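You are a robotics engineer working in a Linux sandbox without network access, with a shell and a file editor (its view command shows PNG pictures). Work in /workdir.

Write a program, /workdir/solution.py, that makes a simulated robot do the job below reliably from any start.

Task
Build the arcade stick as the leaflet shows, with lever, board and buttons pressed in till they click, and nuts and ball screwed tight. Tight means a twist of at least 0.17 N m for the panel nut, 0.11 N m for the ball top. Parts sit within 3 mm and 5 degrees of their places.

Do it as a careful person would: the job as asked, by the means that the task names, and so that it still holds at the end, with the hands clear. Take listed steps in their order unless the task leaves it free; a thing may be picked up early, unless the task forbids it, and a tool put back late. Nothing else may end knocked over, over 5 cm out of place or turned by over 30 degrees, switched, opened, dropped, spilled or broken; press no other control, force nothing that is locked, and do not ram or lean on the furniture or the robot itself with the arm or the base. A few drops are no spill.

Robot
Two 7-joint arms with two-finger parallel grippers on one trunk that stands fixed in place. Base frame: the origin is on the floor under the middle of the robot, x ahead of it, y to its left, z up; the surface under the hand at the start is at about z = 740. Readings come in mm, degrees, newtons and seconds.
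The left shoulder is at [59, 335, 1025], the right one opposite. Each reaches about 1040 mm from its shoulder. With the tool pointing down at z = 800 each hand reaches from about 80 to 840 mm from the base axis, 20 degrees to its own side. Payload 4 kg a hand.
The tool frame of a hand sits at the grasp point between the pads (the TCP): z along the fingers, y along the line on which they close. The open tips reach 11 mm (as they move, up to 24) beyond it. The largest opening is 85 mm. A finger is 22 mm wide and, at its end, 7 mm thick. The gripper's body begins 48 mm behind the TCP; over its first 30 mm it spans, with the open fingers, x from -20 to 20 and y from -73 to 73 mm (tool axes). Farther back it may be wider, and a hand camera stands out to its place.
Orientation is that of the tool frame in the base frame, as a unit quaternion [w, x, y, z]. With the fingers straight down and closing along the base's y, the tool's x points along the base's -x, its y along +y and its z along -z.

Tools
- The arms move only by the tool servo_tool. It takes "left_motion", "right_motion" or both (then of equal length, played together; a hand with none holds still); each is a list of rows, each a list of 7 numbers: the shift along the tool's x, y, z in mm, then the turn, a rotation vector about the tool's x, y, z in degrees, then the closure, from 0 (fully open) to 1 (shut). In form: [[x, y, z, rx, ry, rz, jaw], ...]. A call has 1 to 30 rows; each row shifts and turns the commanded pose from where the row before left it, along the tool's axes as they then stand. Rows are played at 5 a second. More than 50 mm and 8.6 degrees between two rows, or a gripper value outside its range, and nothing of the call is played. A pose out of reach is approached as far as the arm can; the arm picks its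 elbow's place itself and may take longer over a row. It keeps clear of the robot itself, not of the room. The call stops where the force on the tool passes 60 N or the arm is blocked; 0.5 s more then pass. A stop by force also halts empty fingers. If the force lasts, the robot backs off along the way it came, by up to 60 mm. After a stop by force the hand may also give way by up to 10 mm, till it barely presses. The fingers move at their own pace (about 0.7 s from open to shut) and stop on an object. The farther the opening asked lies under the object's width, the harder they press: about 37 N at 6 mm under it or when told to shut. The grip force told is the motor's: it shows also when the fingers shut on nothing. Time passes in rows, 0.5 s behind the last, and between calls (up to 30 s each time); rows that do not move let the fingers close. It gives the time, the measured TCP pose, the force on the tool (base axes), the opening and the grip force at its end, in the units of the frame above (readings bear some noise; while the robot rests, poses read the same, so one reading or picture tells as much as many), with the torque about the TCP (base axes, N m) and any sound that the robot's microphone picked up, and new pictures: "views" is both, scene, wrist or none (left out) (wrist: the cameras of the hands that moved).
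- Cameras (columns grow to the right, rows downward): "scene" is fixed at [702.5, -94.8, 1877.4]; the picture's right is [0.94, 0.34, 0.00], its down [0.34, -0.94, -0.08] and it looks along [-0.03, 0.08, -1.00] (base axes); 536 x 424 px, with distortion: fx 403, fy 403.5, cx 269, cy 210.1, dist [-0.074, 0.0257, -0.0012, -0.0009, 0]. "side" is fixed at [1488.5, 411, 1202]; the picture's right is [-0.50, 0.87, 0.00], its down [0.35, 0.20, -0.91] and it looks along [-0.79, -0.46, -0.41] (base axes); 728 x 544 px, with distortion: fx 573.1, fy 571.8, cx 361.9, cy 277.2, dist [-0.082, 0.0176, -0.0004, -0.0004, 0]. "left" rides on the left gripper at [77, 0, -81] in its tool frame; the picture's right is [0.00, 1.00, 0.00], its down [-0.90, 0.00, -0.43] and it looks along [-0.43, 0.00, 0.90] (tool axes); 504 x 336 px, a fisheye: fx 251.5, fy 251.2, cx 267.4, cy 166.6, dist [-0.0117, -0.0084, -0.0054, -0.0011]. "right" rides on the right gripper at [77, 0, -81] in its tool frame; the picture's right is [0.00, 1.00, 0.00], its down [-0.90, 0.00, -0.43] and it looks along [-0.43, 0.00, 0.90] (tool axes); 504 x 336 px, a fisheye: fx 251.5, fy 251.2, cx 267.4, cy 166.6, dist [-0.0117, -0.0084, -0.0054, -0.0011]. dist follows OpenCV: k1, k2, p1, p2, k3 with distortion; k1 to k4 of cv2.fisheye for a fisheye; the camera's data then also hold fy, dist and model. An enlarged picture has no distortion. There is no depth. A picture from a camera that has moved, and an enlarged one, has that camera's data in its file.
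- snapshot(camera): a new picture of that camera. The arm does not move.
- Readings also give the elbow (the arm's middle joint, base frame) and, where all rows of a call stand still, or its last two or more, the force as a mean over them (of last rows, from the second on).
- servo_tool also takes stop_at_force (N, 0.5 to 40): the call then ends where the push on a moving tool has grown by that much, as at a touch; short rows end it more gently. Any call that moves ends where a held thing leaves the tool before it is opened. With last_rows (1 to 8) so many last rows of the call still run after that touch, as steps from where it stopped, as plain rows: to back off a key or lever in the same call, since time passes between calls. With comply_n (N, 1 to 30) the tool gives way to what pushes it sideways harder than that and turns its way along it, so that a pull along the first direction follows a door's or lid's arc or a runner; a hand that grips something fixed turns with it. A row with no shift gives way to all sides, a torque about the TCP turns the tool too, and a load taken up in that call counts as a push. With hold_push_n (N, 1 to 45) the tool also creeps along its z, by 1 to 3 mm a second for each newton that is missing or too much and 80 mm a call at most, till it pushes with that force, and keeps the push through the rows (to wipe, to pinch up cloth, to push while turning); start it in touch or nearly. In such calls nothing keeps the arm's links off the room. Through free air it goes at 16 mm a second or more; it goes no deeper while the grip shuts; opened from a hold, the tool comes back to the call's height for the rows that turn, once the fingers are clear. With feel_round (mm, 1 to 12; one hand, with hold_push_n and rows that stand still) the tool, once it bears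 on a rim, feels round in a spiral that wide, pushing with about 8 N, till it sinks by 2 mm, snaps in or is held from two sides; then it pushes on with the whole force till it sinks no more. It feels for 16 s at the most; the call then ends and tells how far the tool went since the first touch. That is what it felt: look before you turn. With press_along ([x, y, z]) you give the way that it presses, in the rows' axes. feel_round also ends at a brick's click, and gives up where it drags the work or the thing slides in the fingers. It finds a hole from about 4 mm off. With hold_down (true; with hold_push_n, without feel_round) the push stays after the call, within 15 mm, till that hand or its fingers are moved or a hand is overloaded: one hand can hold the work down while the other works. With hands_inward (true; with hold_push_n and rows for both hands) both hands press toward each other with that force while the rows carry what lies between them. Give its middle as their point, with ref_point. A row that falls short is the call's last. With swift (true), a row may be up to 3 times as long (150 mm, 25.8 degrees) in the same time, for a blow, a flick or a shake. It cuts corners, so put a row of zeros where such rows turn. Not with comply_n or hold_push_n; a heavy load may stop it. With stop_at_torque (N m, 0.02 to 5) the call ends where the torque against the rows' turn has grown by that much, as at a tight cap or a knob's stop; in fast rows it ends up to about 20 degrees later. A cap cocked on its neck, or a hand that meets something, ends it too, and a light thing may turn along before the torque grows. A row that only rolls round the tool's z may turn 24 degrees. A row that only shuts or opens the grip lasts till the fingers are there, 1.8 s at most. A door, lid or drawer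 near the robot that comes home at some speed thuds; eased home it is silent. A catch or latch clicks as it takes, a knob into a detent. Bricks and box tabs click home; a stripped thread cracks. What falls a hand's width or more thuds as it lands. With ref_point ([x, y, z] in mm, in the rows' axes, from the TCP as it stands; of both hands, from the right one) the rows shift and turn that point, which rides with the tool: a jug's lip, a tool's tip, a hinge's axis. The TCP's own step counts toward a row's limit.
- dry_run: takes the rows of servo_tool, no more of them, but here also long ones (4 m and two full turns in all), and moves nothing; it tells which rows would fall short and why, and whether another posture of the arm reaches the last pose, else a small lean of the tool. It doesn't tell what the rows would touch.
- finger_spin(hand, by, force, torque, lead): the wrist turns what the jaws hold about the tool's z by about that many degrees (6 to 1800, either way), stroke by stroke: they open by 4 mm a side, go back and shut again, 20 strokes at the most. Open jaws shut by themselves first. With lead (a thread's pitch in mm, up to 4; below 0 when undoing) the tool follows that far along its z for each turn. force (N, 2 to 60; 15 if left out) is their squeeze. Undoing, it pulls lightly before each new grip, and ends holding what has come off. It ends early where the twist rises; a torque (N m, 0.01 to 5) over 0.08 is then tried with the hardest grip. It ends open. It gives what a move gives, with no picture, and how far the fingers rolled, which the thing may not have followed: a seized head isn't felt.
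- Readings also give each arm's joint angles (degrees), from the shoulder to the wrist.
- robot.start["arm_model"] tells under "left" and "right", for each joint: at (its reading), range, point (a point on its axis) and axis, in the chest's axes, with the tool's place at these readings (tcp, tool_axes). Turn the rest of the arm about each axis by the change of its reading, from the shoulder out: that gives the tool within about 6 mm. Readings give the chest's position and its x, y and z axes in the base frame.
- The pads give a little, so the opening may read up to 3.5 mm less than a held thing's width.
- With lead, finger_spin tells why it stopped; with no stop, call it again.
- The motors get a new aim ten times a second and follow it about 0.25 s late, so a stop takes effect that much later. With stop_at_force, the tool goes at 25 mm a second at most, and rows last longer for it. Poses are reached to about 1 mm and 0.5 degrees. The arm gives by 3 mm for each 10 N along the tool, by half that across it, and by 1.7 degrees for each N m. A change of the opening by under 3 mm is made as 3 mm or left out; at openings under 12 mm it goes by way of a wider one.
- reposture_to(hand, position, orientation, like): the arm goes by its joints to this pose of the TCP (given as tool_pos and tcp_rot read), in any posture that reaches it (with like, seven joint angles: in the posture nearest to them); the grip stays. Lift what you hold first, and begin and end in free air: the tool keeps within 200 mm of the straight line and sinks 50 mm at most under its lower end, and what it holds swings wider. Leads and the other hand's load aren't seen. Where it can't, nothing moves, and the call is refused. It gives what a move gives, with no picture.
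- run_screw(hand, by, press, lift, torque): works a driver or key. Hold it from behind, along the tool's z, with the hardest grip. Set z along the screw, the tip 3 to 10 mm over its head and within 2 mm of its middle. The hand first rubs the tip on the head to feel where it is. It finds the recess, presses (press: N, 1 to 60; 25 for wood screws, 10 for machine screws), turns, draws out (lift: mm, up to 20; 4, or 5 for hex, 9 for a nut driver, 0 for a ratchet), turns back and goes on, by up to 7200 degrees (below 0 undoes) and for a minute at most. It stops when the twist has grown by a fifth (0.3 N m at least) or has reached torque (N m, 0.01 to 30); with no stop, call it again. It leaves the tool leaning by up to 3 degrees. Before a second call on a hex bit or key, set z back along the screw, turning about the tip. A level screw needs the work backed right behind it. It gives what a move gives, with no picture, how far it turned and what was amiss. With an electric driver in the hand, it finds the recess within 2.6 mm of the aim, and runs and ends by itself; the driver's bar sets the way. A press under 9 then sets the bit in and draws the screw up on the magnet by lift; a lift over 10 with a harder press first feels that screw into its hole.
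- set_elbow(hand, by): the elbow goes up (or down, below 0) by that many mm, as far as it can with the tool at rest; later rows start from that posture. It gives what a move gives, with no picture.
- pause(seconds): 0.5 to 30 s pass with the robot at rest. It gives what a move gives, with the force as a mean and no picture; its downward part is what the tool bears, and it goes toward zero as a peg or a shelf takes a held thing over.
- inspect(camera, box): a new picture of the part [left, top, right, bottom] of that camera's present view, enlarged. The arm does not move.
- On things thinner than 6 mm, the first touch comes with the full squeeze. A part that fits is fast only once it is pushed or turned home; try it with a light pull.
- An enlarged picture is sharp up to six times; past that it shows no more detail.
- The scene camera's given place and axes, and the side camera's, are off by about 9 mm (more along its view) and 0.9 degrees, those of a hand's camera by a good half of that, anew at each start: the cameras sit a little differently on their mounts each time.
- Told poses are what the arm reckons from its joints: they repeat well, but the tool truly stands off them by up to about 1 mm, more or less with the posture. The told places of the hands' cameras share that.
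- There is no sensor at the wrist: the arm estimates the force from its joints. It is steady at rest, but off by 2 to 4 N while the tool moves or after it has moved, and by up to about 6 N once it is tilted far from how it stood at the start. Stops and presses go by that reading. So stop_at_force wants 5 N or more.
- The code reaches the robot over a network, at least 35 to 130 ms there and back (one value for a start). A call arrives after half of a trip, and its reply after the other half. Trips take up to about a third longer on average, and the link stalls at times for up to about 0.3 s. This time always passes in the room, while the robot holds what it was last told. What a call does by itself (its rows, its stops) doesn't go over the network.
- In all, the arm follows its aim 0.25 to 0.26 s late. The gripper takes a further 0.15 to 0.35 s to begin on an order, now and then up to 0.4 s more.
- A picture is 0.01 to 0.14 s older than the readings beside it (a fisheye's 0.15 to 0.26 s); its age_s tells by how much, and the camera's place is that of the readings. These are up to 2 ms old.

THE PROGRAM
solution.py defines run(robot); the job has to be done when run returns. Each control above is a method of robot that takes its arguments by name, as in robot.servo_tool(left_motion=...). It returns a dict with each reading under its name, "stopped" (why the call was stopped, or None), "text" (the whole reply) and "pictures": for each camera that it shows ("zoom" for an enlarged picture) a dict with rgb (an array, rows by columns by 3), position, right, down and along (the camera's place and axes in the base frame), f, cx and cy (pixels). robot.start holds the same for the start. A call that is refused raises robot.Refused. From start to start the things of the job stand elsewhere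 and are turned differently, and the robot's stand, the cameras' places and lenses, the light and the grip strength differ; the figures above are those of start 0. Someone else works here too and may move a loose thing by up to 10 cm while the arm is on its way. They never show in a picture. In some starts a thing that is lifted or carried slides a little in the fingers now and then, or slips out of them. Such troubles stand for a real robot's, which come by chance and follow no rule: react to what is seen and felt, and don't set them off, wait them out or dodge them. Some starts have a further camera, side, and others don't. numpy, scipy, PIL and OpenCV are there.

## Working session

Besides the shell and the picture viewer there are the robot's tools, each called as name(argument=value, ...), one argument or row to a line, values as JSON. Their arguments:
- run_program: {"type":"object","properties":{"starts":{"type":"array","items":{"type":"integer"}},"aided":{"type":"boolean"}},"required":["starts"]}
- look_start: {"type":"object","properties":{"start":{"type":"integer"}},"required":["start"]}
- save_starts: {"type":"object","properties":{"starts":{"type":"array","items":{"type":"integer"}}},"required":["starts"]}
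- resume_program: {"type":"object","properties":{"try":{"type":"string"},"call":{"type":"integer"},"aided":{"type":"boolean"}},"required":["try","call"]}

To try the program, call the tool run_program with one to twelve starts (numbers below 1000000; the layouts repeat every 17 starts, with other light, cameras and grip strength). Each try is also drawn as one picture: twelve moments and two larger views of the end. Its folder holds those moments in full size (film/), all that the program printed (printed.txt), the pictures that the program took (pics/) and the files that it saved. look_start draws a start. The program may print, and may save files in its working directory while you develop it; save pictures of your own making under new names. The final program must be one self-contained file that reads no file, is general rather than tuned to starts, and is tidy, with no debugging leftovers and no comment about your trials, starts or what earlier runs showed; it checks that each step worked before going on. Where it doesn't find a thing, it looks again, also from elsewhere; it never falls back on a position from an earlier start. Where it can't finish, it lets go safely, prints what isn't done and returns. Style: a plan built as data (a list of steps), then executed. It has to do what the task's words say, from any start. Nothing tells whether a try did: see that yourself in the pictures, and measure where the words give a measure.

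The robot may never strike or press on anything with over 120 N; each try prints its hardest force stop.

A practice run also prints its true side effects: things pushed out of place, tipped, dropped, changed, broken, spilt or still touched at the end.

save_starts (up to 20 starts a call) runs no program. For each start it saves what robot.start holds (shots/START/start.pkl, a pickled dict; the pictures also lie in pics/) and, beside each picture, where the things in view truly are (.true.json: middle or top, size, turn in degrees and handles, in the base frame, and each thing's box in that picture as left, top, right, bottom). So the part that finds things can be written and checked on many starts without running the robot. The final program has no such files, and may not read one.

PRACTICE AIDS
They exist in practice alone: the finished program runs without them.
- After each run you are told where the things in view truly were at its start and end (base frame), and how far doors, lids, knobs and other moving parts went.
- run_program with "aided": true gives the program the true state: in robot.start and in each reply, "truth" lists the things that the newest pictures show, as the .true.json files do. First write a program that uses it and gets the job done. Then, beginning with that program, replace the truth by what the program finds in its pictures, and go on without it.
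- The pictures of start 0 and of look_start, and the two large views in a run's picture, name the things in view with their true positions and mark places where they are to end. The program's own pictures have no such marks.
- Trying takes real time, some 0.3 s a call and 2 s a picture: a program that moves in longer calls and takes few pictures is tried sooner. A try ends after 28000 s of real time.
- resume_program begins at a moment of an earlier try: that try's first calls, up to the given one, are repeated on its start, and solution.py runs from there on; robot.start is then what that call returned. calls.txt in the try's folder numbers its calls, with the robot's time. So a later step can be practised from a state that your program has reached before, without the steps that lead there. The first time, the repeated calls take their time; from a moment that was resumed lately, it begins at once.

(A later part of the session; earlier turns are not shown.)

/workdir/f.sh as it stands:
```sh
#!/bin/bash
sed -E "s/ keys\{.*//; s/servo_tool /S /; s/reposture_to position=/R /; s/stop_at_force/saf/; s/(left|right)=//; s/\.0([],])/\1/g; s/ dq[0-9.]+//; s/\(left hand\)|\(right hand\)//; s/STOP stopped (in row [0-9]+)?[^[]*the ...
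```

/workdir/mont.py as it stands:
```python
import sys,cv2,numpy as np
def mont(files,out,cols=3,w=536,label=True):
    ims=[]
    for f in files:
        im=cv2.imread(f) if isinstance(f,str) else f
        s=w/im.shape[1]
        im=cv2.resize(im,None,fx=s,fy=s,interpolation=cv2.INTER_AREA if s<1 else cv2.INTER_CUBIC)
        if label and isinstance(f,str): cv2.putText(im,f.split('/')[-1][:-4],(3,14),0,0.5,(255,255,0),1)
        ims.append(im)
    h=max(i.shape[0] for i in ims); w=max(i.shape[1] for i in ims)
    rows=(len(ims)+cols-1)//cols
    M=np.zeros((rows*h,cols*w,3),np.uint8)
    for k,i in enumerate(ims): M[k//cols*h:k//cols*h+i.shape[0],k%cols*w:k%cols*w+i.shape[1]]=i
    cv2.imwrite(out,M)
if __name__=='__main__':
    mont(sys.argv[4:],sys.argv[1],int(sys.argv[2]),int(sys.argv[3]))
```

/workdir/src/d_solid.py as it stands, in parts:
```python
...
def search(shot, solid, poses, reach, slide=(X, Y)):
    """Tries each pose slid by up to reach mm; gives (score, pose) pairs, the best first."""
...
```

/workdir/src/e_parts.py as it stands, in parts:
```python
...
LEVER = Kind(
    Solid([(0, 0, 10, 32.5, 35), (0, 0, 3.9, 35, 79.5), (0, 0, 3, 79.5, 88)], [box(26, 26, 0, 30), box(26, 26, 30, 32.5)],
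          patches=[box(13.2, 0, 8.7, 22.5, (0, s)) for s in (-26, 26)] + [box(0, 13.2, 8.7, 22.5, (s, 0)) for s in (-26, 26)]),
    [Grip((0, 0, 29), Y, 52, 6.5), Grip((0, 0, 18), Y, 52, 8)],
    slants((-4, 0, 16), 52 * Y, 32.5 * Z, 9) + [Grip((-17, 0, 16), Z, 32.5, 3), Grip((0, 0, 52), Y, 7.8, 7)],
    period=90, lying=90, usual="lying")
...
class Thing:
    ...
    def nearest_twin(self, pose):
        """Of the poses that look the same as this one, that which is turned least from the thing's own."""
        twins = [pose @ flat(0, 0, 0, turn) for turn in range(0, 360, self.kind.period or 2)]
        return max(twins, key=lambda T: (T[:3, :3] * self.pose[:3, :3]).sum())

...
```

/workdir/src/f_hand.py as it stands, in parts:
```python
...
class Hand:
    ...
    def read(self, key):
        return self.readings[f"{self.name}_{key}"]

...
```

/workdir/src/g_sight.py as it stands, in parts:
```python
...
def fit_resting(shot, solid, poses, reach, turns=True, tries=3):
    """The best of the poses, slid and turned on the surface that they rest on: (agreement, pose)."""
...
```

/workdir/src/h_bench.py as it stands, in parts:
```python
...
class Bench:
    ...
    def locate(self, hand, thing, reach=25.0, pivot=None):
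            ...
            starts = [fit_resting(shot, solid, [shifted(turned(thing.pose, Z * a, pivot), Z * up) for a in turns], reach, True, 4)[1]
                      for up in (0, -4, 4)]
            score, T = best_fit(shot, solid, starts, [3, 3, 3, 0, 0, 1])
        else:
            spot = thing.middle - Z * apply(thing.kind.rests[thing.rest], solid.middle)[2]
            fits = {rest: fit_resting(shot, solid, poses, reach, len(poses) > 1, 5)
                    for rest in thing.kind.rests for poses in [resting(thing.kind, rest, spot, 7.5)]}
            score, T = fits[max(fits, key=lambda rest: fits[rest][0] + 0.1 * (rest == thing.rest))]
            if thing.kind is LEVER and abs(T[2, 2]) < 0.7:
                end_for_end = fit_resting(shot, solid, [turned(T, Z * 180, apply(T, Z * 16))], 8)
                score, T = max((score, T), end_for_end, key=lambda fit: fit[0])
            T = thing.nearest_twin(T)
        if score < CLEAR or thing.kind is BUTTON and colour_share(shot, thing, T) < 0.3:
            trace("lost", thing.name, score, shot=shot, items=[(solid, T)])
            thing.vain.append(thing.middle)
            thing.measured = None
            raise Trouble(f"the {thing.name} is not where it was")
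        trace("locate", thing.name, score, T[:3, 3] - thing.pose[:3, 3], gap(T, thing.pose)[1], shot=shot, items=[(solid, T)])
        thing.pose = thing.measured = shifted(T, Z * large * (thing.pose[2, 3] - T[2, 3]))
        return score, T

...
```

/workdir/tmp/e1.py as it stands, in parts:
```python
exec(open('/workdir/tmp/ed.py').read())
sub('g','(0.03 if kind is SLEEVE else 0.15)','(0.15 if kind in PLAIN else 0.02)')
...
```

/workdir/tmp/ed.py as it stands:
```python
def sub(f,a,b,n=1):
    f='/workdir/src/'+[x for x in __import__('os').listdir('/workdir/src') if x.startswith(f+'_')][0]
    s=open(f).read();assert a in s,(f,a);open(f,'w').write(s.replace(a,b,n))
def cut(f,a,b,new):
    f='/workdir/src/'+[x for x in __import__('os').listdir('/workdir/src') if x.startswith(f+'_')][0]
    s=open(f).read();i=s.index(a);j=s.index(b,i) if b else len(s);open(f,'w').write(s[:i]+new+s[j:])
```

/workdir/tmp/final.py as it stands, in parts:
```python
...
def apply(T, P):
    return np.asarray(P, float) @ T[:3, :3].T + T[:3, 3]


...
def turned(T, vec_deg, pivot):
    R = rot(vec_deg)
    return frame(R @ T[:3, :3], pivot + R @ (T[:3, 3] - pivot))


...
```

```bash
cd /workdir && for s in 111 116; do grep '^## ' runs/054_start$s/log.txt | awk '/stage small/{f=1} f' | cut -c1-160 | uniq | head -24; done; python3 mont.py tmp/m.png 4 400 runs/054_start111/v07[1-4].jpg runs/054_start116/v06[6-9].jpg
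```

```text
## stage small button right 28 [ 0. 0. -1.] [ 0. 0. -1.] [489.67 -21.53 751.59]
## locate small button 0.65 [-5.67 -0.12 0. ] 1.09 v071
## took small button 27.50 28
## load small button 0.71 0.59 [ 0.69 -0.31 -0.2 ] [-0.02 1.38 0.35] v072
## stage small button left 28 [ 0.41 0.23 -0.88] [-0.73 -0.42 -0.54] [ 310.07 -119.96 740. ]
## locate small button 0.80 [1.  3.53 0. ] 1.86 v073
## took small button 27.20 28
## load small button 0.86 -0.11 [-0.76 -0.21 0.21] [0.04 7.24 0.06] v074
## locate small button 0.91 [3.42 2.42 0. ] 0.00 v075
## took small button 27.20 28
## locate case 0.89 [-0.15 -0.3  3. ] 0.06 v076
## seat 0.65 [0.03 0.37 0. ] [576.1 137.04] 155.57 v077
## load small button 0.71 -1.02 [-0.27 -0.12 0. ] [-0.13 0.05 -0. ] v078
## down 11.70 [0.41 0.51]
## touch [0.2 0.05 3.17]
## pressed [-5.7 2.6 24.6] [-0.1  0.05 1.77] ['snap']
## checkpoint s16 744
## stage small button right 28 [ 0.44 0.16 -0.88] [ 0.  -0.84 -0.54] [ 310.  -119.92 740. ]
## locate small button 0.80 [-33.18 -13.36  0. ] 167.98 v079
## TROUBLE fit the small button no arm can get at the small button 
## survey []  leaflet>56@[640, -239, 873]u case>71@[578, 141, 773]u
## TROUBLE fit the small button no arm can get at the small button 
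## survey [] 
## TROUBLE fit the small button no arm can get at the small button 
## stage small button right 28 [ 0. 0. -1.] [-0. 0. -1.] [ 293.06 -120.  751.59]
## locate small button 0.83 [-1.23 0.09 0. ] 0.31 v066
## took small button 27.60 28
## load small button 0.71 -1.00 [-0.5 -0.22 -0.1 ] [ 0.12 -0.93 0.14] v067
## stage small button right 28 [ 0.76 0.06 -0.64] [-0.5 -0.29 -0.82] [ 280.07 -209.96 740. ]
## locate small button 0.64 [-35.71 -5.49  0. ] 165.15 v068
## TROUBLE fit the small button no arm can get at the small button 
## survey []  leaflet>53@[645, -320, 873]u case>120@[553, 38, 773]u small button>375@[310, -120, 753]l
## TROUBLE fit the small button no arm can get at the small button 
## survey [] 
## TROUBLE fit the small button no arm can get at the small button 
## survey [] 
## TROUBLE fit the small button no arm can get at the small button 
## survey [] 
## TROUBLE fit the small button no arm can get at the small button 
## survey [] 
## TROUBLE fit the small button no arm can get at the small button 
## survey [] 
## TROUBLE fit the small button no arm can get at the small button 
## survey [] 
## TROUBLE fit the small button no arm can get at the small button 
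```

View /workdir/tmp/m.png

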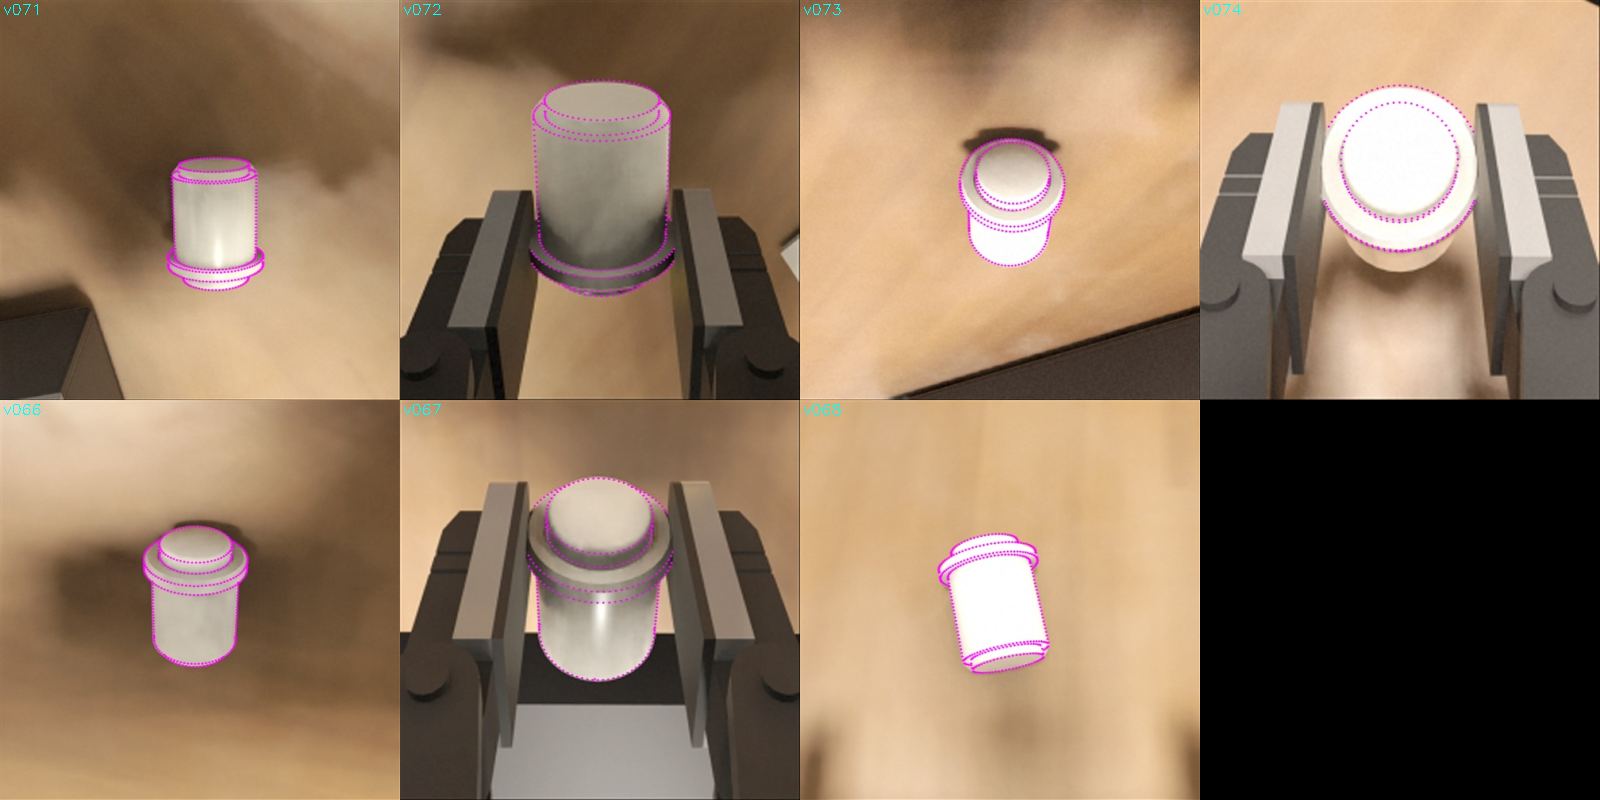

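```bash
cd /workdir && cat > tmp/e.py <<'E'
exec(open('tmp/ed.py').read())
sub('h',"""            if thing.kind is LEVER and abs(T[2, 2]) < 0.7:
                end_for_end = fit_resting(shot, solid, [turned(T, Z * 180, apply(T, Z * 16))], 8)
                score, T = max((score, T), end_for_end, key=lambda fit: fit[0])
            T = thing.nearest_twin(T)
""","""            if abs(T[2, 2]) > 0.7:
                T = thing.nearest_twin(T)
            elif thing.kind is LEVER:
                end_for_end = fit_resting(shot, solid, [turned(T, Z * 180, apply(T, Z * 16))], 8)
                score, T = max((score, T), end_for_end, key=lambda fit: fit[0])
""")
E
python3 tmp/e.py; awk '/## locate panel/{f=1} f' runs/054_start112/log.txt | head -42 | ./f.sh 260; python3 mont.py tmp/m.png 2 760 runs/054_start112/v02[3-6].jpg
```

```text
## locate panel 0.93 [-5.14 2.8  3.13] 0.74 v024
312 t651.3 S 1r[0,0,0,0,0,0]j0.64 -> l [868.9,23.8,871] F[-1.2,1.8,0.1] M[-0.04,-0.01,0] w30.8 g0.0  
313 t652.6 S 4r[-54,-2,52.3,0.5,0,-0.5]j0.64 -> l [863.4,24.5,796.3] F[-0.7,1.2,1.3] M[0.05,0.19,0.01] w30.8 g0.0  
314 t654.4 S 6r[-16.7,-0,18.6,0,0,0]j0.64 saf=12 -> l [863.4,25.2,771.5] F[-0.7,2.1,1.2] M[-0.05,0.11,-0.1] w30.8 g0.1  
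315 t655.7 S 1r[0,0,0,0,0,0]j1.00 -> l [863.3,25.1,771.3] F[-0.7,1.1,1.1] M[-0.09,0.09,0] w9.7 g37.3  
## took panel 9.70 10
316 t658.9 S 9r[66.9,0,-74.3,0,0,0]j1.00 -> l [862.6,24.9,871] F[-2.2,2,-1.3] M[-0.12,0.1,-0.02] w9.7 g38.0  
317 t661.4 R [636.1, -58.9, 880.6] -> l [636,-59.3,881.4] F[-0.6,0.9,-0.2] M[0.11,0.38,0.08] w9.7 g38.0 q[52,49,7,76,45,43,-90]  
318 t664.0 R [432, 3.5, 900.3] -> l [432,2.9,901.5] F[-1.1,0.6,-1.1] M[0.11,0.3,0.04] w9.7 g38.0 q[73,32,11,111,56,44,-123]  
319 t664.7 S 1r[0,0,0,0,0,0]j1.00 -> l [431.9,3,900.5] F[-1.2,1.4,-1.7] M[0.07,0.18,-0.1] w9.7 g37.2  
320 tNone snapshot camera=left pic73
## load panel 0.91 -0.03 [ 1.42 -1.42 -0.69] [-0.66 -0.7 -0.84] v025
321 t665.7 S 1r[-11.7,1.6,11.8,0.7,0.7,0.8]j1.00 -> l [431.5,1.3,884] F[-0.8,1,-1] M[0.01,0.34,0.05] w9.7 g37.5  
322 t666.8 S 3r[-16.3,0.4,17.6,0,0,-0]j1.00 -> l [432.1,2.1,860.3] F[-1.1,2.2,-0.7] M[-0.06,0.25,-0.08] w9.7 g38.0  
323 t671.0 S 19r[-36.4,0.9,39.3,0,0,0]j1.00 saf=7 -> l [432.8,0.4,814.7] F[-0.9,1.3,1.6] M[-0.12,0.17,0.19] w9.9 g37.7 STOPF in row 18
## down 7.06 [ 1.09 -1.28]
324 t679.1 S 10r[0,0,0,0,0,0]j1.00 hold_push_n=9 feel_round=4 press_along=[-0.7, 0, 0.7] -> l [436,0.2,791.5] F[0.2,0.9,2.5] M[0.16,0.34,0.09] w10.3 g37.7 STOP stopped in row 10 : it sank and bears again, or is held from two sides; the commanded pose is now th
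## felt -15.43 [ 4.29 -1.48]
325 t680.3 S 1r[0,0,0,0,0,0]j0.64 -> l [435.9,0.9,792.1] F[-0.6,4.3,3.1] M[0.01,0.34,-0.06] w30.4 g0.0  
326 t682.8 S 6r[51.6,3.5,-47.1,0,0,0]j0.64 -> l [436,0.4,860.6] F[-1.3,1.3,0.8] M[-0.03,0.03,-0.02] w30.8 g0.0  
327 t685.3 R [495.7, 22, 859.1] -> l [496,22,858.7] F[-0.5,0.7,0.2] M[0.03,0.06,0.04] w30.8 g0.0 q[60,43,11,91,33,52,-119]  
328 t687.7 R [527.1, -26.9, 893] -> l [527.7,-27.4,893] F[-0.5,-0.9,1.4] M[0.21,-0.08,0.09] w30.8 g0.1 q[37,45,0,67,0,68,-97]  
329 t689.1 S 1r[0,0,0,0,0,0]j0.00 -> l [527.7,-27.3,893.1] F[-0.5,-0.9,1.4] M[0.2,-0.1,0.08] w84.7 g0.1  
330 t689.8 S 1r[0,0,0,0,0,0]j0.00 -> l [527.7,-27.3,893] F[-0.4,-0.9,1.4] M[0.2,-0.09,0.08] w84.7 g0.1  
331 tNone snapshot camera=left pic74
## locate case 0.50 [ 1.9 -3.66 2.03] 0.70 v026
## TROUBLE fit the panel the panel does not lie true on the case 
332 t694.8 S 4r[0,0,-37,0,0,0]j0.00 cpu3.5 -> l [527.5,-27.2,930.6] F[-1.4,0,0.3] M[-0.09,-0.12,0.05] w84.7 g0.1  
333 t698.0 R [542.3, 404.7, 1038.4] -> l [542.1,404.3,1038.2] F[-0.5,-0.2,-0.5] M[0.02,-0.09,0.08] w84.7 g0.1 q[-8,25,2,76,-1,79,-48]  
334 t701.1 R [270, 630, 1110] -> l [269.8,630.1,1110.6] F[-0.5,-0.7,0.5] M[0.11,-0.2,0.17] w84.7 g0.1 q[-54,7,1,87,0,86,0]  
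335 tNone snapshot camera=scene pic75
336 tNone inspect camera=scene box=[0, 0, 184, 147] pic76
337 tNone inspect camera=scene box=[0, 138, 184, 285] pic77
338 tNone inspect camera=scene box=[0, 277, 184, 424] pic78
339 tNone inspect camera=scene box=[176, 0, 360, 147] pic79
340 tNone inspect camera=scene box=[176, 138, 360, 285] pic80
341 tNone inspect camera=scene box=[176, 277, 360, 424] pic81
342 tNone inspect camera=scene box=[352, 0, 536, 147] pic82
343 tNone inspect camera=scene box=[352, 138, 536, 285] pic83
344 tNone inspect camera=scene box=[352, 277, 536, 424] pic84
## survey []  leaflet>53@[714, -345, 873]u case>133@[548, -4, 773]u sleeve>999@[295, 255, 760]u small button>260@[565, 255, 757]u
345 t713.1 R [534.3, 426.8, 1019.3] cpu8.7 -> l [534.6,426.3,1019.2] F[-1.7,0.5,0.3] M[-0.06,-0.08,0.09] w84.7 g0.1 q[-12,25,0,79,0,76,29]  
```

View /workdir/tmp/m.png

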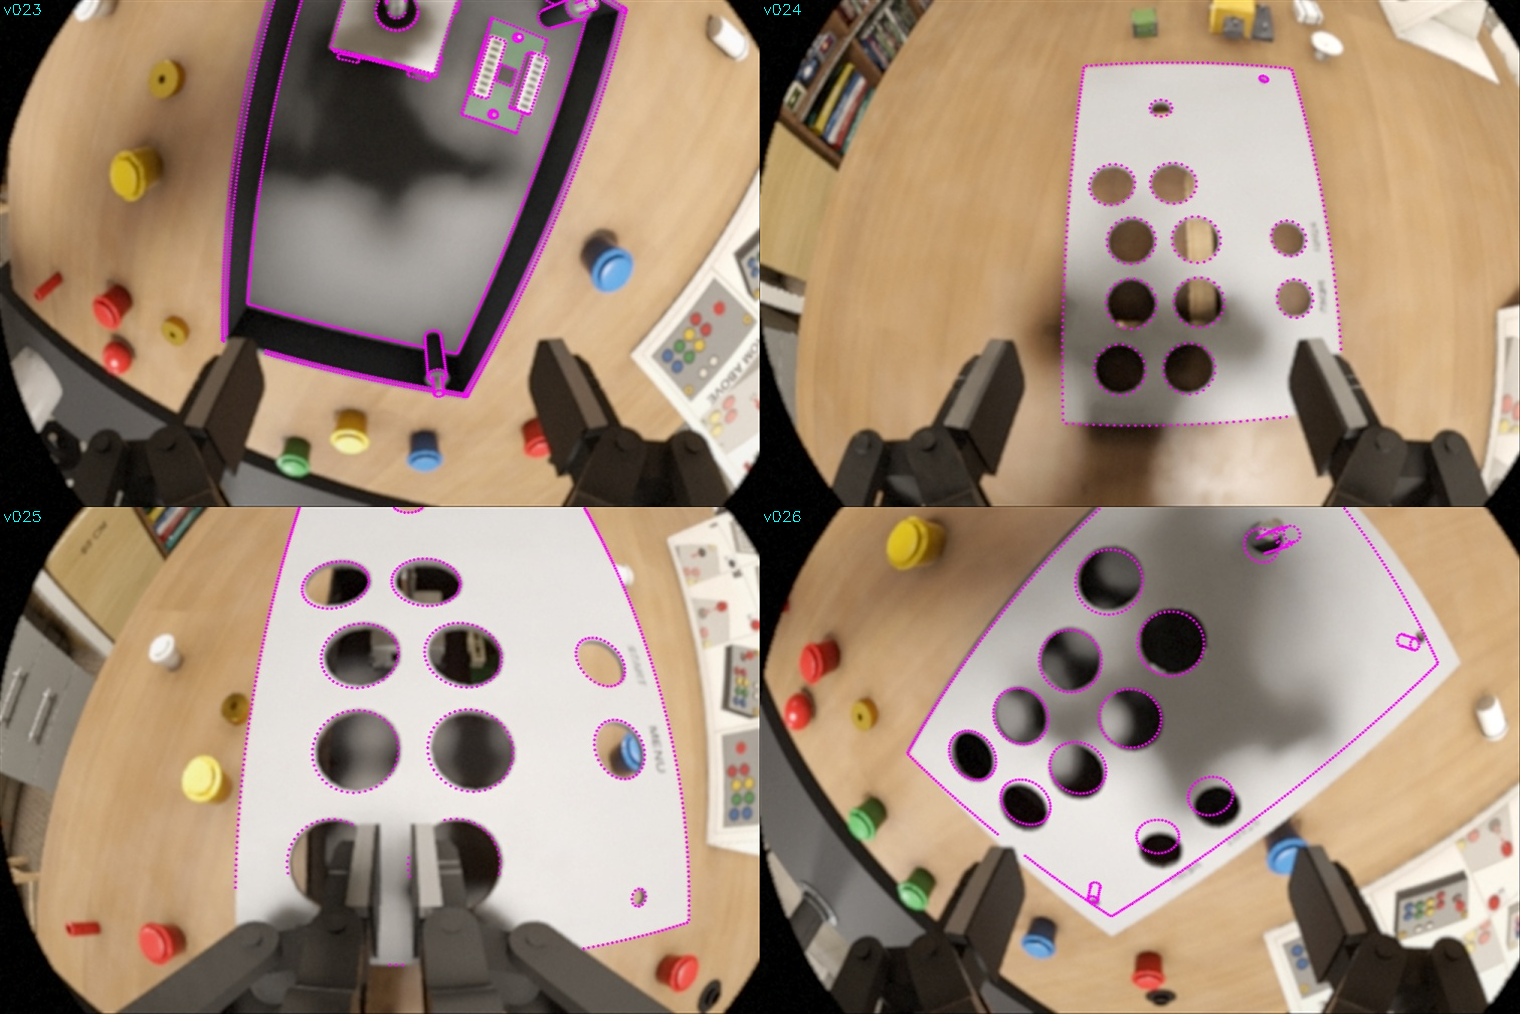

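```bash
cd /workdir && for d in runs/04[5-9]_* runs/05[0-4]_*; do grep -q 'took panel' $d/log.txt || continue; echo "== $d"; awk '/## took panel/{f=1} /## locate case/{if(f){print;exit}} f' $d/log.txt | grep -E '^## (load|down|felt|locate)|saf|stop_at_force|feel_round' | ./f.sh 330 | sed -E 's/press_along=[^]]*\]//; s/hold_push_n=9 feel_round=4/FEEL/; s/; the commanded.*//; s/^[0-9]+ t//; s/-> [lr] \[[^]]*\]//; s/ g3[0-9.]+//' | tr '\n' '|' | cut -c1-520; echo; done
```

```text
== runs/045_start34
## load panel [0.95 0.95 0.95] -0.48 [-1.68 -1.17 0.08] [-0.26 0.21 -0.12] v026|593.7 S 19r[-35.2,0.3,39.5,0,0,0]j1.00 saf=7  F[0.1,-0.3,0.7] M[0.06,0.09,0.07] w9.6  |## down -0.96 [0.67 0.12]|## locate nut 0.94 [2.79 1.28 0. ] 0.00 v028|610.7 S 7r[0,0,30,0,0,0]j0.53 saf=12  F[-0.6,-0.3,1.3] M[0.04,-0.12,0.13] w39.2 g0.0  |## locate case 0.88 [ 0.3  0.62 -0.72] 0.07 v029|

== runs/045_start41
## load panel [0.89 0.89 0.89] -2.18 [ 3.28 -0.71 -0.52] [-0.48 -0.16 -0.23] v020|505.9 S 19r[-35.7,0.4,39.5,0,0,0]j1.00 saf=7  F[0.3,-2.9,-0.6] M[0.13,-0.03,-0.13] w9.5 g40.7 STOPF in row 19|## down 3.08 [0.07 0.6 ]|512.0 S 10r[0,0,0,0,0,0]j1.00 FEEL   F[-3.4,-1.9,-1] M[0.04,-0.18,0.29] w9.5 g40.2 STOP stopped in row 10 : it sank and bears again, or is held from two sides|## felt 2.76 [0.47 1. ]|513.5 S 3r[-2.6,-0,2.7,0,0,0]j1.00 saf=7  F[-2.9,-1.7,-0.3] M[0.04,-0.21,0.29] w9.5 g40.3 STOPF in row 3|## down 2.76 [0

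== runs/045_start45
## load panel [0.94 0.94 0.94] -0.37 [-0.2 -0.82 -0.25] [ 0.03 -1.23 -0.15] v023|554.1 S 19r[-39.5,0,35.4,0,0,0]j1.00 saf=7  F[1.3,-0.5,3.5] M[-0.46,0.35,0.15] w9.5 g43.9  |## down 0.07 [-0.61 -0.39]|## locate nut 0.89 [-0.08 -0.96 0. ] 0.00 v025|569.5 S 7r[0,0,30,0,0,0]j0.53 saf=12  F[0.6,1.5,2.1] M[-0.18,-0.08,0.03] w40.0 g0.1  |## locate nut 0.93 [0.38 1.25 0. ] 0.00 v026|604.6 S 7r[0,0,30,0,0,0]j0.53 saf=12  F[1.7,0.1,3.4] M[-0.1,0.21,0.08] w39.2 g0.0  |## locate case 0.82 [0.55 0.31 0.69] 0.13 v027|

== runs/050_start100
## load panel 0.94 -2.26 [ 2.16 -0.47 0.03] [ 0.13 -0.27 0.05] v028|619.3 S 19r[-35.1,0.1,39,0,0,0]j1.00 saf=7  F[-1.4,-0.1,3.8] M[-0.11,0.32,0.07] w9.7 g45.7  |## down 0.58 [-0.1 -0.55]|## locate case 0.91 [-0.27 -0.91 2.74] 0.07 v029|

== runs/050_start102
## load panel 0.96 -0.95 [ 1.76 -0.42 -0.37] [-0.48 -0.78 -0.83] v023|814.0 S 19r[-35.6,0.7,38.6,0,0,0]j1.00 saf=7  F[-0.5,0.1,2] M[-0.09,-0.28,0.25] w9.5 g43.5  |## down 1.95 [0.99 0.54]|## locate case 0.90 [-0.04 0.09 2.6 ] 0.09 v024|

== runs/050_start103
## load panel 0.93 -1.44 [ 2.19 -0.24 0.12] [-0.02 -0.09 0.44] v026|707.3 S 19r[-35.3,-0.3,39,0,0,0]j1.00 saf=7  F[-0.4,-1.7,1.6] M[0.29,0.34,0.37] w9.7 STOPF in row 19|## down 1.36 [-0.27 -0.39]|## locate case 0.93 [0.36 0.3 2.77] 0.09 v027|

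== runs/053_start104
## load panel 0.94 -1.92 [ 1.39 -0.66 -0.26] [ 0.05 -0.22 0.11] v019|540.6 S 19r[-35.2,-0.1,38.8,0,0,0]j1.00 saf=7  F[-1.7,2.5,4.3] M[-0.31,0.11,-0.09] w9.5  |## down 0.97 [0.09 0.07]|## locate case 0.94 [ 0.21 -0.19 2.65] 0.16 v020|

== runs/053_start105
## load panel 0.94 -2.17 [ 2.57 -0.76 0.29] [-0.29 -0.34 -0.26] v023|682.5 S 19r[-35.5,0.4,39.2,0,0,0]j1.00 saf=7  F[-0.8,0,-0.4] M[-0.34,0.03,0.18] w9.7  |## down 1.79 [0.69 0.17]|## locate case 0.88 [-0.35 0.26 3.3 ] 0.14 v024|

== runs/053_start106
## load panel 0.93 -2.08 [ 2.55 -0.58 0.22] [ 0.03 -0.1  0.39] v025|688.9 S 19r[-35.2,-0.3,38.9,0,0,0]j1.00 saf=7  F[0,-0.5,1.9] M[0.34,-0.43,-0.17] w10.0 STOPF in row 17|## down 7.89 [ 0.72 -0.58]|693.2 S 10r[0,0,0,0,0,0]j1.00 FEEL   F[-1.5,-0.9,2.5] M[0.29,-0.23,-0.03] w10.0 STOP stopped in row 10 : it sank and bears again, or is held from two sides|## felt 0.86 [1.32 0.32]|## locate case 0.93 [0.65 0.21 2.97] 0.24 v026|

== runs/053_start107
## load panel 0.92 -2.39 [ 2.  -1.36 -0.12] [-0.74 -0.28 -0.44] v023|609.7 S 19r[-35.8,0.9,39.1,0,0,0]j1.00 saf=7  F[0.3,4.5,2.1] M[-0.54,0.51,-0.19] w9.6 g44.3 STOPF in row 19|## down 1.22 [0.46 0.02]|## locate case 0.90 [ 0.09 -0.28 3.27] 0.04 v024|

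== runs/054_start108
## load panel 0.91 -2.59 [ 2.78 -0.88 -2.3 ] [-0.33 -0.29 0.12] v025|627.0 S 19r[-35.8,0,39.5,0,0,0]j1.00 saf=7  F[1.9,1,3] M[0.3,-0.06,0.03] w9.6 g45.5 STOPF in row 19|## down 3.25 [0.56 0.59]|## locate case 0.91 [-1.21 -0.78 3.45] 0.06 v026|

== runs/054_start109
## load panel 0.89 -1.26 [ 2.11 -0.97 -0.48] [-0.36 -0.41 -0.42] v020|540.2 S 19r[-36,0.7,39.3,0,0,0]j1.00 saf=7  F[0.7,2,-3.6] M[-0.31,0.24,0.11] w9.9 STOPF in row 17|## down 8.53 [ 0.79 -0.05]|557.8 S 10r[0,0,0,0,0,0]j1.00 FEEL   F[-3.4,-7.1,4.1] M[-0.58,0.26,0.4] w9.9  ['the left tool went since the first touch: [-2.7, 1.7, -1]']|## felt 1.29 [-1.31 1.65]|## locate case 0.87 [-2.67 0.73 3.05] 0.19 v021|

== runs/054_start110
## load panel 0.91 -0.99 [ 1.48 -1.18 0.05] [-0.21 0.17 -0.02] v024|647.9 S 19r[-35,0.1,39.2,0,0,0]j1.00 saf=7  F[1.6,2.6,1.3] M[-0.1,0.06,-0.2] w10.0 STOPF in row 18|## down 7.36 [ 0.32 -0.56]|651.7 S 10r[0,0,0,0,0,0]j1.00 FEEL   F[1.5,2.8,-0.4] M[-0.3,-0.14,-0.16] w10.0 STOP stopped in row 10 : it sank and bears again, or is held from two sides|## felt 0.56 [-0.28 1.54]|## locate case 0.91 [-0.83 0.77 2.13] 0.01 v025|

== runs/054_start111
## load panel 0.94 -2.00 [ 2.06 -0.38 -0.49] [0.08 0.02 0.44] v025|639.1 S 19r[-35.4,-0.4,39.3,0,0,0]j1.00 saf=7  F[0.5,0.1,2.8] M[0.37,-0.22,-0.21] w9.6 g48.9  |## down 1.49 [-0.2 -0.62]|## locate case 0.94 [-0.24 -0.19 2.65] 0.31 v026|

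== runs/054_start112
## load panel 0.91 -0.03 [ 1.42 -1.42 -0.69] [-0.66 -0.7 -0.84] v025|671.0 S 19r[-36.4,0.9,39.3,0,0,0]j1.00 saf=7  F[-0.9,1.3,1.6] M[-0.12,0.17,0.19] w9.9 STOPF in row 18|## down 7.06 [ 1.09 -1.28]|679.1 S 10r[0,0,0,0,0,0]j1.00 FEEL   F[0.2,0.9,2.5] M[0.16,0.34,0.09] w10.3 STOP stopped in row 10 : it sank and bears again, or is held from two sides|## felt -15.43 [ 4.29 -1.48]|## locate case 0.50 [ 1.9 -3.66 2.03] 0.70 v026|

== runs/054_start113
## load panel 0.92 -0.33 [ 2.07 -0.94 -1.15] [ 0.01 -2.53 0.09] v022|600.9 S 19r[-39.7,-0.1,33.7,0,0,0]j1.00 saf=7  F[-4.7,3.1,1.2] M[-0.47,-0.75,-0.51] w10.1 g42.9 STOPF in row 19|## down 8.03 [ 0.26 -0.58]|605.8 S 10r[0,0,0,0,0,0]j1.00 FEEL   F[-3.1,1.2,1.4] M[-0.36,-0.56,-0.23] w9.5 g42.5 STOP stopped in row 10 : it sank and bears again, or is held from two sides|## felt 1.41 [-2.04 -2.18]|## locate case 0.91 [-0.92 -0.44 3.03] 0.37 v023|

== runs/054_start114
## load panel 0.89 -2.17 [ 1.09 0.02 -0.75] [ 0.44 -4.04 0.08] v023|559.7 S 19r[-37.6,-0.4,36.3,0,0,0]j1.00 saf=7  F[-0.7,-1.6,2.6] M[0.02,0.17,0.29] w9.7 STOPF in row 19|## down 1.10 [-0.65 0.17]|## locate case 0.93 [-0.03 -0.33 2.71] 0.02 v024|

== runs/054_start115
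## load panel 0.92 -1.02 [ 2.5 -1.  -0.21] [-0.19 -1.93 0.31] v022|586.3 S 19r[-36.5,-0,37.9,0,0,0]j1.00 saf=7  F[1.1,0.6,0.2] M[-0.36,0.3,-0.19] w9.9 g41.9 STOPF in row 15|## down 16.12 [ 0.71 -0.22]|599.4 S 10r[0,0,0,0,0,0]j1.00 FEEL   F[1.4,1,1.5] M[-0.3,0.2,-0.04] w9.6 g42.1 STOP stopped in row 10 : it sank and bears again, or is held from two sides|## felt 1.32 [-0.89 0.28]|## locate case 0.89 [-0.67 0.41 3.44] 0.06 v023|

== runs/054_start116
## load panel 0.95 -1.27 [ 1.26 -0.96 0.03] [ 0.62 -4.76 0.74] v024|614.4 S 19r[-38.5,-0.8,36.1,0,0,0]j1.00 saf=7  F[-0.2,1.4,-2.1] M[-0.12,0.19,0.11] w9.6 g44.2 STOPF in row 19|## down 4.62 [0.98 0.3 ]|631.2 S 10r[0,0,0,0,0,0]j1.00 FEEL   F[1.5,3,-2.1] M[0.04,0.29,-0.04] w9.6 g43.4 STOP stopped in row 10 : it sank and bears again, or is held from two sides|## felt -0.07 [-1.32 -2. ]|## locate case 0.92 [-0.87 -0.71 2.18] 0.87 v025|
```

```bash
cd /workdir && awk '/## took sleeve/{f=1} f' runs/054_start115/log.txt | grep -E '^## |heard|feel_round' | grep -v -E '^## (settle|stroke|survey|checkpoint)' | ./f.sh 330 | sed -E 's/press_along=[^]]*\]//; s/hold_push_n=9 feel_round=4/FEEL/; s/; the commanded pose is now the measured pose//; s/ t[0-9.]+ / /; s/ M\[[^]]*\]//; s/STOP stopped in row 10 ://' | cut -c1-200 | head -64
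```

```text
## took sleeve 12.50 14
## locate case 0.83 [0.82 0.19 3.42] 0.28 v077
## seat 0.89 [-0.78 -0.05 0. ] [606.41 153.84] -130.72 v078
## load sleeve 0.80 -0.78 [-0.56 -0.27 -0. ] [ 0.13 0.35 -0. ] v079
## down 51.51 [0.08 0.44]
716 S 10r[0,0,0,0,0,0]j1.00 FEEL  -> l [642.6,233,832.7] F[-0.4,2.4,2.2] w12.5 g41.6  it sank and bears again, or is held from two sides; the commanded pose is now the measured one ['the left tool wen
## felt 1.80 [0.68 2.54]
## built sleeve 0.93 [-0.03 0.34 4.5 ] ['pop'] v080
## locate case 0.80 [ 0.99 -0.21 3.86] 0.11 v081
## seat 0.87 [-0.76 -0.29 0. ] [606.64 153.34] -130.83 v082
## touch [0.62 0.12 0.97]
734 S 6r[-0.7,0.6,5,0,0,0]j1.00 -> l [642.2,231.4,859.7] F[-3.3,-0.2,25.7] w0.0 g32.1  ['heard: snap']
## pressed [-3.3 0.6 24. ] [ 0.12 0.32 -0.23] ['pop', 'snap']
## locate dust cover 0.87 [-0.08 -1.93 0. ] 0.00 v083
## took dust cover 18.40 19.20
## locate case 0.79 [1.14 1.49 3.58] 0.08 v084
## seat 0.89 [-0.56 -0.89 0. ] [607.22 153.94] -130.75 v085
## load dust cover 0.86 -1.42 [-1.05 0.11 -0. ] [-0.  -0.75 -0. ] v086
## down 30.99 [ 0.29 -0.17]
759 S 10r[0,0,0,0,0,0]j1.00 FEEL  -> l [643.6,230.3,852.7] F[1.5,-0.8,3.1] w18.4 g41.6  it sank and bears again, or is held from two sides; the commanded pose is now the measured one ['the left tool w
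## felt 30.98 [ 0.49 -1.47]
## down 30.88 [ 0.29 -1.47]
761 S 10r[0,0,0,0,0,0]j1.00 FEEL  -> l [648.1,234.3,854.4] F[-4.2,-1.1,9.9] w18.4 g41.7  ['the left tool went since the first touch: [4.5, 3.9, 1.8]', 'heard: pop']
## felt 32.68 [4.99 2.53]
## down 33.08 [5.59 1.93]
763 S 10r[0,0,0,0,0,0]j1.00 FEEL  -> l [642.5,236.6,853.8] F[2.6,-4.9,8.5] w18.4 g41.7  ['the left tool went since the first touch: [-6.3, 2.7, -0.8]']
## felt 32.08 [-0.61 4.83]
## down 31.78 [-0.11 4.03]
765 S 10r[0,0,0,0,0,0]j1.00 FEEL  -> l [644.1,235.8,853.5] F[-0.6,0,9.2] w18.4 g41.6  ['the left tool went since the first touch: [0.7, 0.1, 0]']
## felt 31.78 [0.99 4.03]
## TROUBLE fit the dust cover the dust cover does not go into its place 
## load dust cover 0.88 -1.39 [-0.32 -0.  -0. ] [-0.03 -3.88 -0. ] v087
## load dust cover 0.88 -0.70 [ 0.4  0.37 -0.22] [-0.11 -0.69 0.01] v088
## locate case 0.81 [-0.09 -2.11 3.74] 0.19 v089
## seat 0.87 [-0.74 -0.35 0. ] [606.63 153.37] -130.81 v090
## touch [-0.15 0.17 1.17]
805 S 6r[-1.2,0.9,5,0,0,0]j1.00 -> l [641.6,230.8,859.5] F[-4.6,1.7,31] w0.0 g31.7  ['heard: snap']
## pressed [-6.9 -0.3 30.7] [-0.45 -0.33 -0.43] ['pop', 'snap']
## locate dust cover 0.85 [0.78 0.38 0. ] 0.00 v091
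## took dust cover 18.40 19.20
## locate case 0.79 [1.04 1.24 3.58] 0.06 v092
## seat 0.90 [-0.53 -0.84 0. ] [607.14 153.77] -130.74 v093
## load dust cover 0.86 -1.27 [-1.02 0.16 -0. ] [-0.01 -0.81 -0. ] v094
## down 31.29 [ 0.29 -0.26]
830 S 10r[0,0,0,0,0,0]j1.00 FEEL  -> l [644.1,230.2,852.3] F[1,1.1,0.4] w18.4 g41.9  it sank and bears again, or is held from two sides; the commanded pose is now the measured one ['the left tool went
## felt 30.99 [ 0.59 -1.36]
## down 30.99 [ 0.69 -1.16]
832 S 10r[0,0,0,0,0,0]j1.00 FEEL  -> l [644.7,230.3,853.4] F[0.3,0.1,6.9] w18.4 g41.7  ['the left tool went since the first touch: [0.5, 0, 0.9]', 'heard: pop']
## felt 32.08 [ 1.19 -1.26]
## down 32.19 [ 0.99 -1.36]
834 S 10r[0,0,0,0,0,0]j1.00 FEEL  -> l [643.9,229.9,853.2] F[0.2,0.1,8.5] w18.4 g41.9  ['the left tool went since the first touch: [-0.1, -0.4, -0.1]']
## felt 31.88 [ 0.39 -1.66]
## down 32.08 [-0.51 -1.86]
836 S 10r[0,0,0,0,0,0]j1.00 FEEL  -> l [643.8,229.2,853.1] F[0.6,0.6,8.2] w18.4 g42.0  ['the left tool went since the first touch: [0.7, -0.8, 0.1]']
## felt 31.78 [ 0.29 -2.36]
## TROUBLE fit the dust cover the dust cover does not go into its place 
## load dust cover 0.87 -0.91 [ 0.1 -0.31 0. ] [ 0.05 -3.14 -0.01] v095
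## load dust cover 0.86 -0.67 [ 0.4  0.26 -0.21] [-0.1 -0.58 -0.1 ] v096
## locate case 0.78 [-0.11 -1.94 3.91] 0.19 v097
## seat 0.87 [-0.66 -0.38 0. ] [606.75 153.5 ] -130.81 v098
## touch [-0.18 0.45 0.97]
876 S 6r[-0.8,1.1,5,0,0,0]j1.00 -> l [641.9,231.9,859.4] F[-5.6,0.4,26.4] w0.0 g31.4  ['heard: snap']
## pressed [-5.8 0.2 26.8] [-0.28 0.65 -0.53] ['pop', 'snap']
## locate dust cover 0.85 [0.31 0.13 0. ] 0.00 v099
```

```bash
cd /workdir && awk '/## took ball/{f=1} f' runs/054_start115/log.txt | grep -E '^## |heard' | grep -v -E '^## (survey|checkpoint|locate|seat|took)' | ./f.sh 330 | sed -E 's/; the commanded pose is now the measured pose//; s/ t[0-9.]+ / /; s/ M\[[^]]*\]//' | cut -c1-200 | head -70
```

```text
## load ball 0.93 0.34 [-0.5 -0.16 0.1 ] [ 0. -0. -0.] v125
## tap [0. 0. 0.] [-0.52 0.56 2.5 ] [-1.6 0.5 6.1]
## tap [0. 0. 0.] [ 0.58 -0.14 3.3 ] [ 0.7 -0.2 6.7]
## tap [0. 0. 0.] [ 0.58 -0.24 3.3 ] [0.2 0.5 4.7]
## tap [0. 0. 0.] [ 0.08 -0.34 3.1 ] [-0.4 -0.6 5.9]
## tap [0.13 0.22 0. ] [-0.32 0.46 2.6 ] [-0.7 0.7 7. ]
## tap [0.32 0.38 0. ] [0.98 0.26 3.3 ] [ 0.4 -1.2 5. ]
## tap [0.32 0.38 0. ] [-0.12 0.26 2.7 ] [-0.3 0.2 6. ]
## tap [-0.47 -0.17 0. ] [-0.82 0.26 0.2 ] [1.1 0.5 1. ]
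## built ball 0.96 [-1.47 0.64 3.4 ] [] v126
## stroke -1.09 -3.33 1.30 [642.52 231.03 863.3 ] []
## stroke -0.90 0.06 0.50 [642.01 231.22 863.3 ] []
## stroke 0.38 -1.19 1.50 [642.08 231.66 863.3 ] []
## stroke 0.59 -1.56 0.90 [641.89 231.66 863.3 ] []
## stroke -0.51 1.08 1.00 [641.84 231.95 862.4 ] []
## stroke -0.37 0.67 0.60 [641.7 232.16 862.4 ] []
## stroke 0.15 -1.17 0.70 [641.83 232.29 862.4 ] []
## stroke -0.33 0.09 0.50 [641.77 232.34 862.4 ] []
## stroke -0.29 2.12 0.20 [641.7 232.19 861.5 ] []
## stroke -0.12 0.97 0.80 [641.62 232.31 861.5 ] []
## stroke 0.28 -0.67 0.00 [641.67 232.35 861.5 ] []
## stroke -0.23 -1.39 0.00 [641.55 232.44 861.5 ] []
## stroke 0.20 0.72 0.60 [641.5 232.34 860.6 ] []
## stroke -0.10 0.40 1.80 [641.55 232.25 860.6 ] []
## stroke 0.08 1.66 2.70 [641.59 232.28 860.6 ] []
## stroke -0.08 0.96 1.90 [641.56 232.31 860.6 ] []
## centre 0.79 [-0.3 -0.86 -0.2 ] v127
## settle 0.79
## settle 0.57
## settle 0.34
## settle 0.04
1160 finger_spin by=55 lead=1.0 torque=0.2 force=3 -> l [641.4,232.8,860.2] F[0.6,-0.2,-0.9] w33.9 g42.2 STOP it has come off its thread and is still held ['heard: pop', 'fingers rolled: 28.0', 'strok
## spun 28.00 it has come off its thread and is still held ['pop']
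## stroke -0.25 -1.00 20.00 [641.4 232.8 858.8] ['pop']
## stroke 0.12 1.60 20.10 [641.52 232.82 858.8 ] ['pop']
## stroke 0.28 2.30 20.80 [641.52 232.76 858.8 ] ['pop']
## stroke -0.17 -2.79 20.10 [641.66 232.73 858.8 ] ['pop']
## stroke -0.03 -0.19 19.90 [641.63 232.65 859.7 ] ['pop']
## stroke 0.43 0.15 20.20 [641.64 232.66 859.7 ] ['pop']
## stroke -0.68 1.81 20.00 [641.75 232.48 859.7 ] ['pop']
## stroke -0.30 0.06 19.90 [641.43 232.36 859.7 ] ['pop']
## stroke 0.33 -0.63 20.10 [641.46 232.21 860.6 ] ['pop']
## stroke 0.51 -1.08 20.40 [641.33 232.1 860.6 ] ['pop']
## stroke -0.35 1.04 20.60 [641.46 231.88 860.6 ] ['pop']
## stroke -0.09 -0.25 20.50 [641.29 231.82 860.6 ] ['pop']
## stroke 0.15 -1.63 20.60 [641.3 231.78 861.5 ] ['pop']
## stroke 0.23 -1.04 19.80 [641.24 231.73 861.5 ] ['pop']
## stroke -0.45 2.01 20.30 [641.3 231.63 861.5 ] ['pop']
## stroke -0.66 0.36 20.20 [641.09 231.55 861.5 ] ['pop']
## stroke 0.88 -0.38 19.90 [641.14 231.23 862.4 ] ['pop']
## stroke 0.26 0.73 19.70 [640.81 230.94 862.4 ] ['pop']
## stroke -0.04 2.17 20.70 [640.87 230.83 862.4 ] ['pop']
## stroke -0.60 0.60 20.30 [640.85 230.82 862.4 ] ['pop']
## stroke -0.06 -0.14 20.80 [640.9 230.53 863.3 ] ['pop']
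## stroke 0.19 -0.15 19.80 [640.93 230.54 863.3 ] ['pop']
## stroke 0.07 0.62 20.40 [640.97 230.46 863.3 ] ['pop']
## stroke -0.10 0.10 20.10 [641.01 230.47 863.3 ] ['pop']
## TROUBLE fit the ball the lever has come out of its clips 
## load ball 0.93 0.37 [-0.42 -0.16 -0.4 ] [-0. 0. -0.] v128
## load ball 0.91 0.58 [ 0.17 0.16 -0.2 ] [ 0. 0. -0.] v129
## touch [ 0.78 -0.28 1.17]
1276 S 6r[-0.7,1.1,5,0,0,0]j1.00 -> l [642.5,231.1,859.7] F[-0.8,-0.1,24.7] w0.0 g31.9  ['heard: snap']
## pressed [-2.5 0.6 24.4] [ 0.18 0.02 -0.23] ['pop', 'snap']
## load ball 0.93 0.96 [-0.13 -0.17 0. ] [ 0. 0. -0.] v135
## tap [0. 0. 0.] [-0.18 0.51 0.2 ] [ 0.2 -0.1 1.7]
## built ball 0.93 [-0.78 0.58 4.18] [] v136
## stroke -1.06 -0.81 1.60 [642.68 231.49 863.1 ] []
## stroke -0.43 -0.31 1.60 [642.18 231.66 863.1 ] []
## stroke 0.82 -1.00 1.30 [642.22 231.88 863.1 ] []
## stroke 0.36 0.99 2.10 [641.8 231.87 863.1 ] []
```

```bash
cd /workdir && python3 - <<'E'
import re,glob
for d in sorted(glob.glob('runs/05[2-4]_*')):
    L=open(d+'/log.txt').read().splitlines()
    try: i0=next(i for i,l in enumerate(L) if l.startswith('## took ball'))
    except StopIteration: continue
    print('==',d);row=''
    for i,l in enumerate(L[i0:],i0):
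        if l.startswith('## centre'): c=l.split()[2]
        if l.startswith('## settle'): s=l.split()[2]
        if 'finger_spin' in l:
            p=L[i-1];g=re.search(r'w([\d.]+) g([\d.]+)',p);F=re.search(r'F\[(.*?)\]',p)[1]
            if d.endswith('115') or 'pop' in l: print('  c',c,'s',s,'before',g[0],F,'|',re.sub(r' keys.*| M\[.*?\]|finger_spin.*?->','',l)[:230])
        elif 'heard: pop' in l: print('  OTHER',re.sub(r' keys.*| M\[.*?\]','',l)[:200],'| prev:',L[i-1][:80])
E
```

```text
== runs/052_start103
  OTHER 1170 t2476.6 servo_tool left=2r[0.0,0.0,0.0,-0.0,0.0,-25.0]j0.65 -> l [658.1,187.0,859.8] F[-0.7,-1.9,0.2] w34.8 g19.1  ['heard: pop'] | prev: 1169 t2475.6 servo_tool left=1r[0.0,0.0,0.0,0.0,0.0,0.0]j0.65 -> l [657.9,187.1,
== runs/053_start104
  c -0.40 s -0.02 before w33.9 g0.2 -0.7,-0.7,-0.6 | 884 t1966.5  l [682.6,272.0,859.3] F[-2.0,-0.5,0.2] w33.9 g35.9 STOP it has come off its thread and is still held ['heard: pop', 'fingers rolled: 38.0', 'strokes: 1', 'stopped: it has come off its thread and is still held']
== runs/053_start105
== runs/053_start106
== runs/053_start107
== runs/054_start108
== runs/054_start109
== runs/054_start110Traceback (most recent call last):
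  File "<stdin>", line 11, in <module>
TypeError: 'NoneType' object is not subscriptable
```

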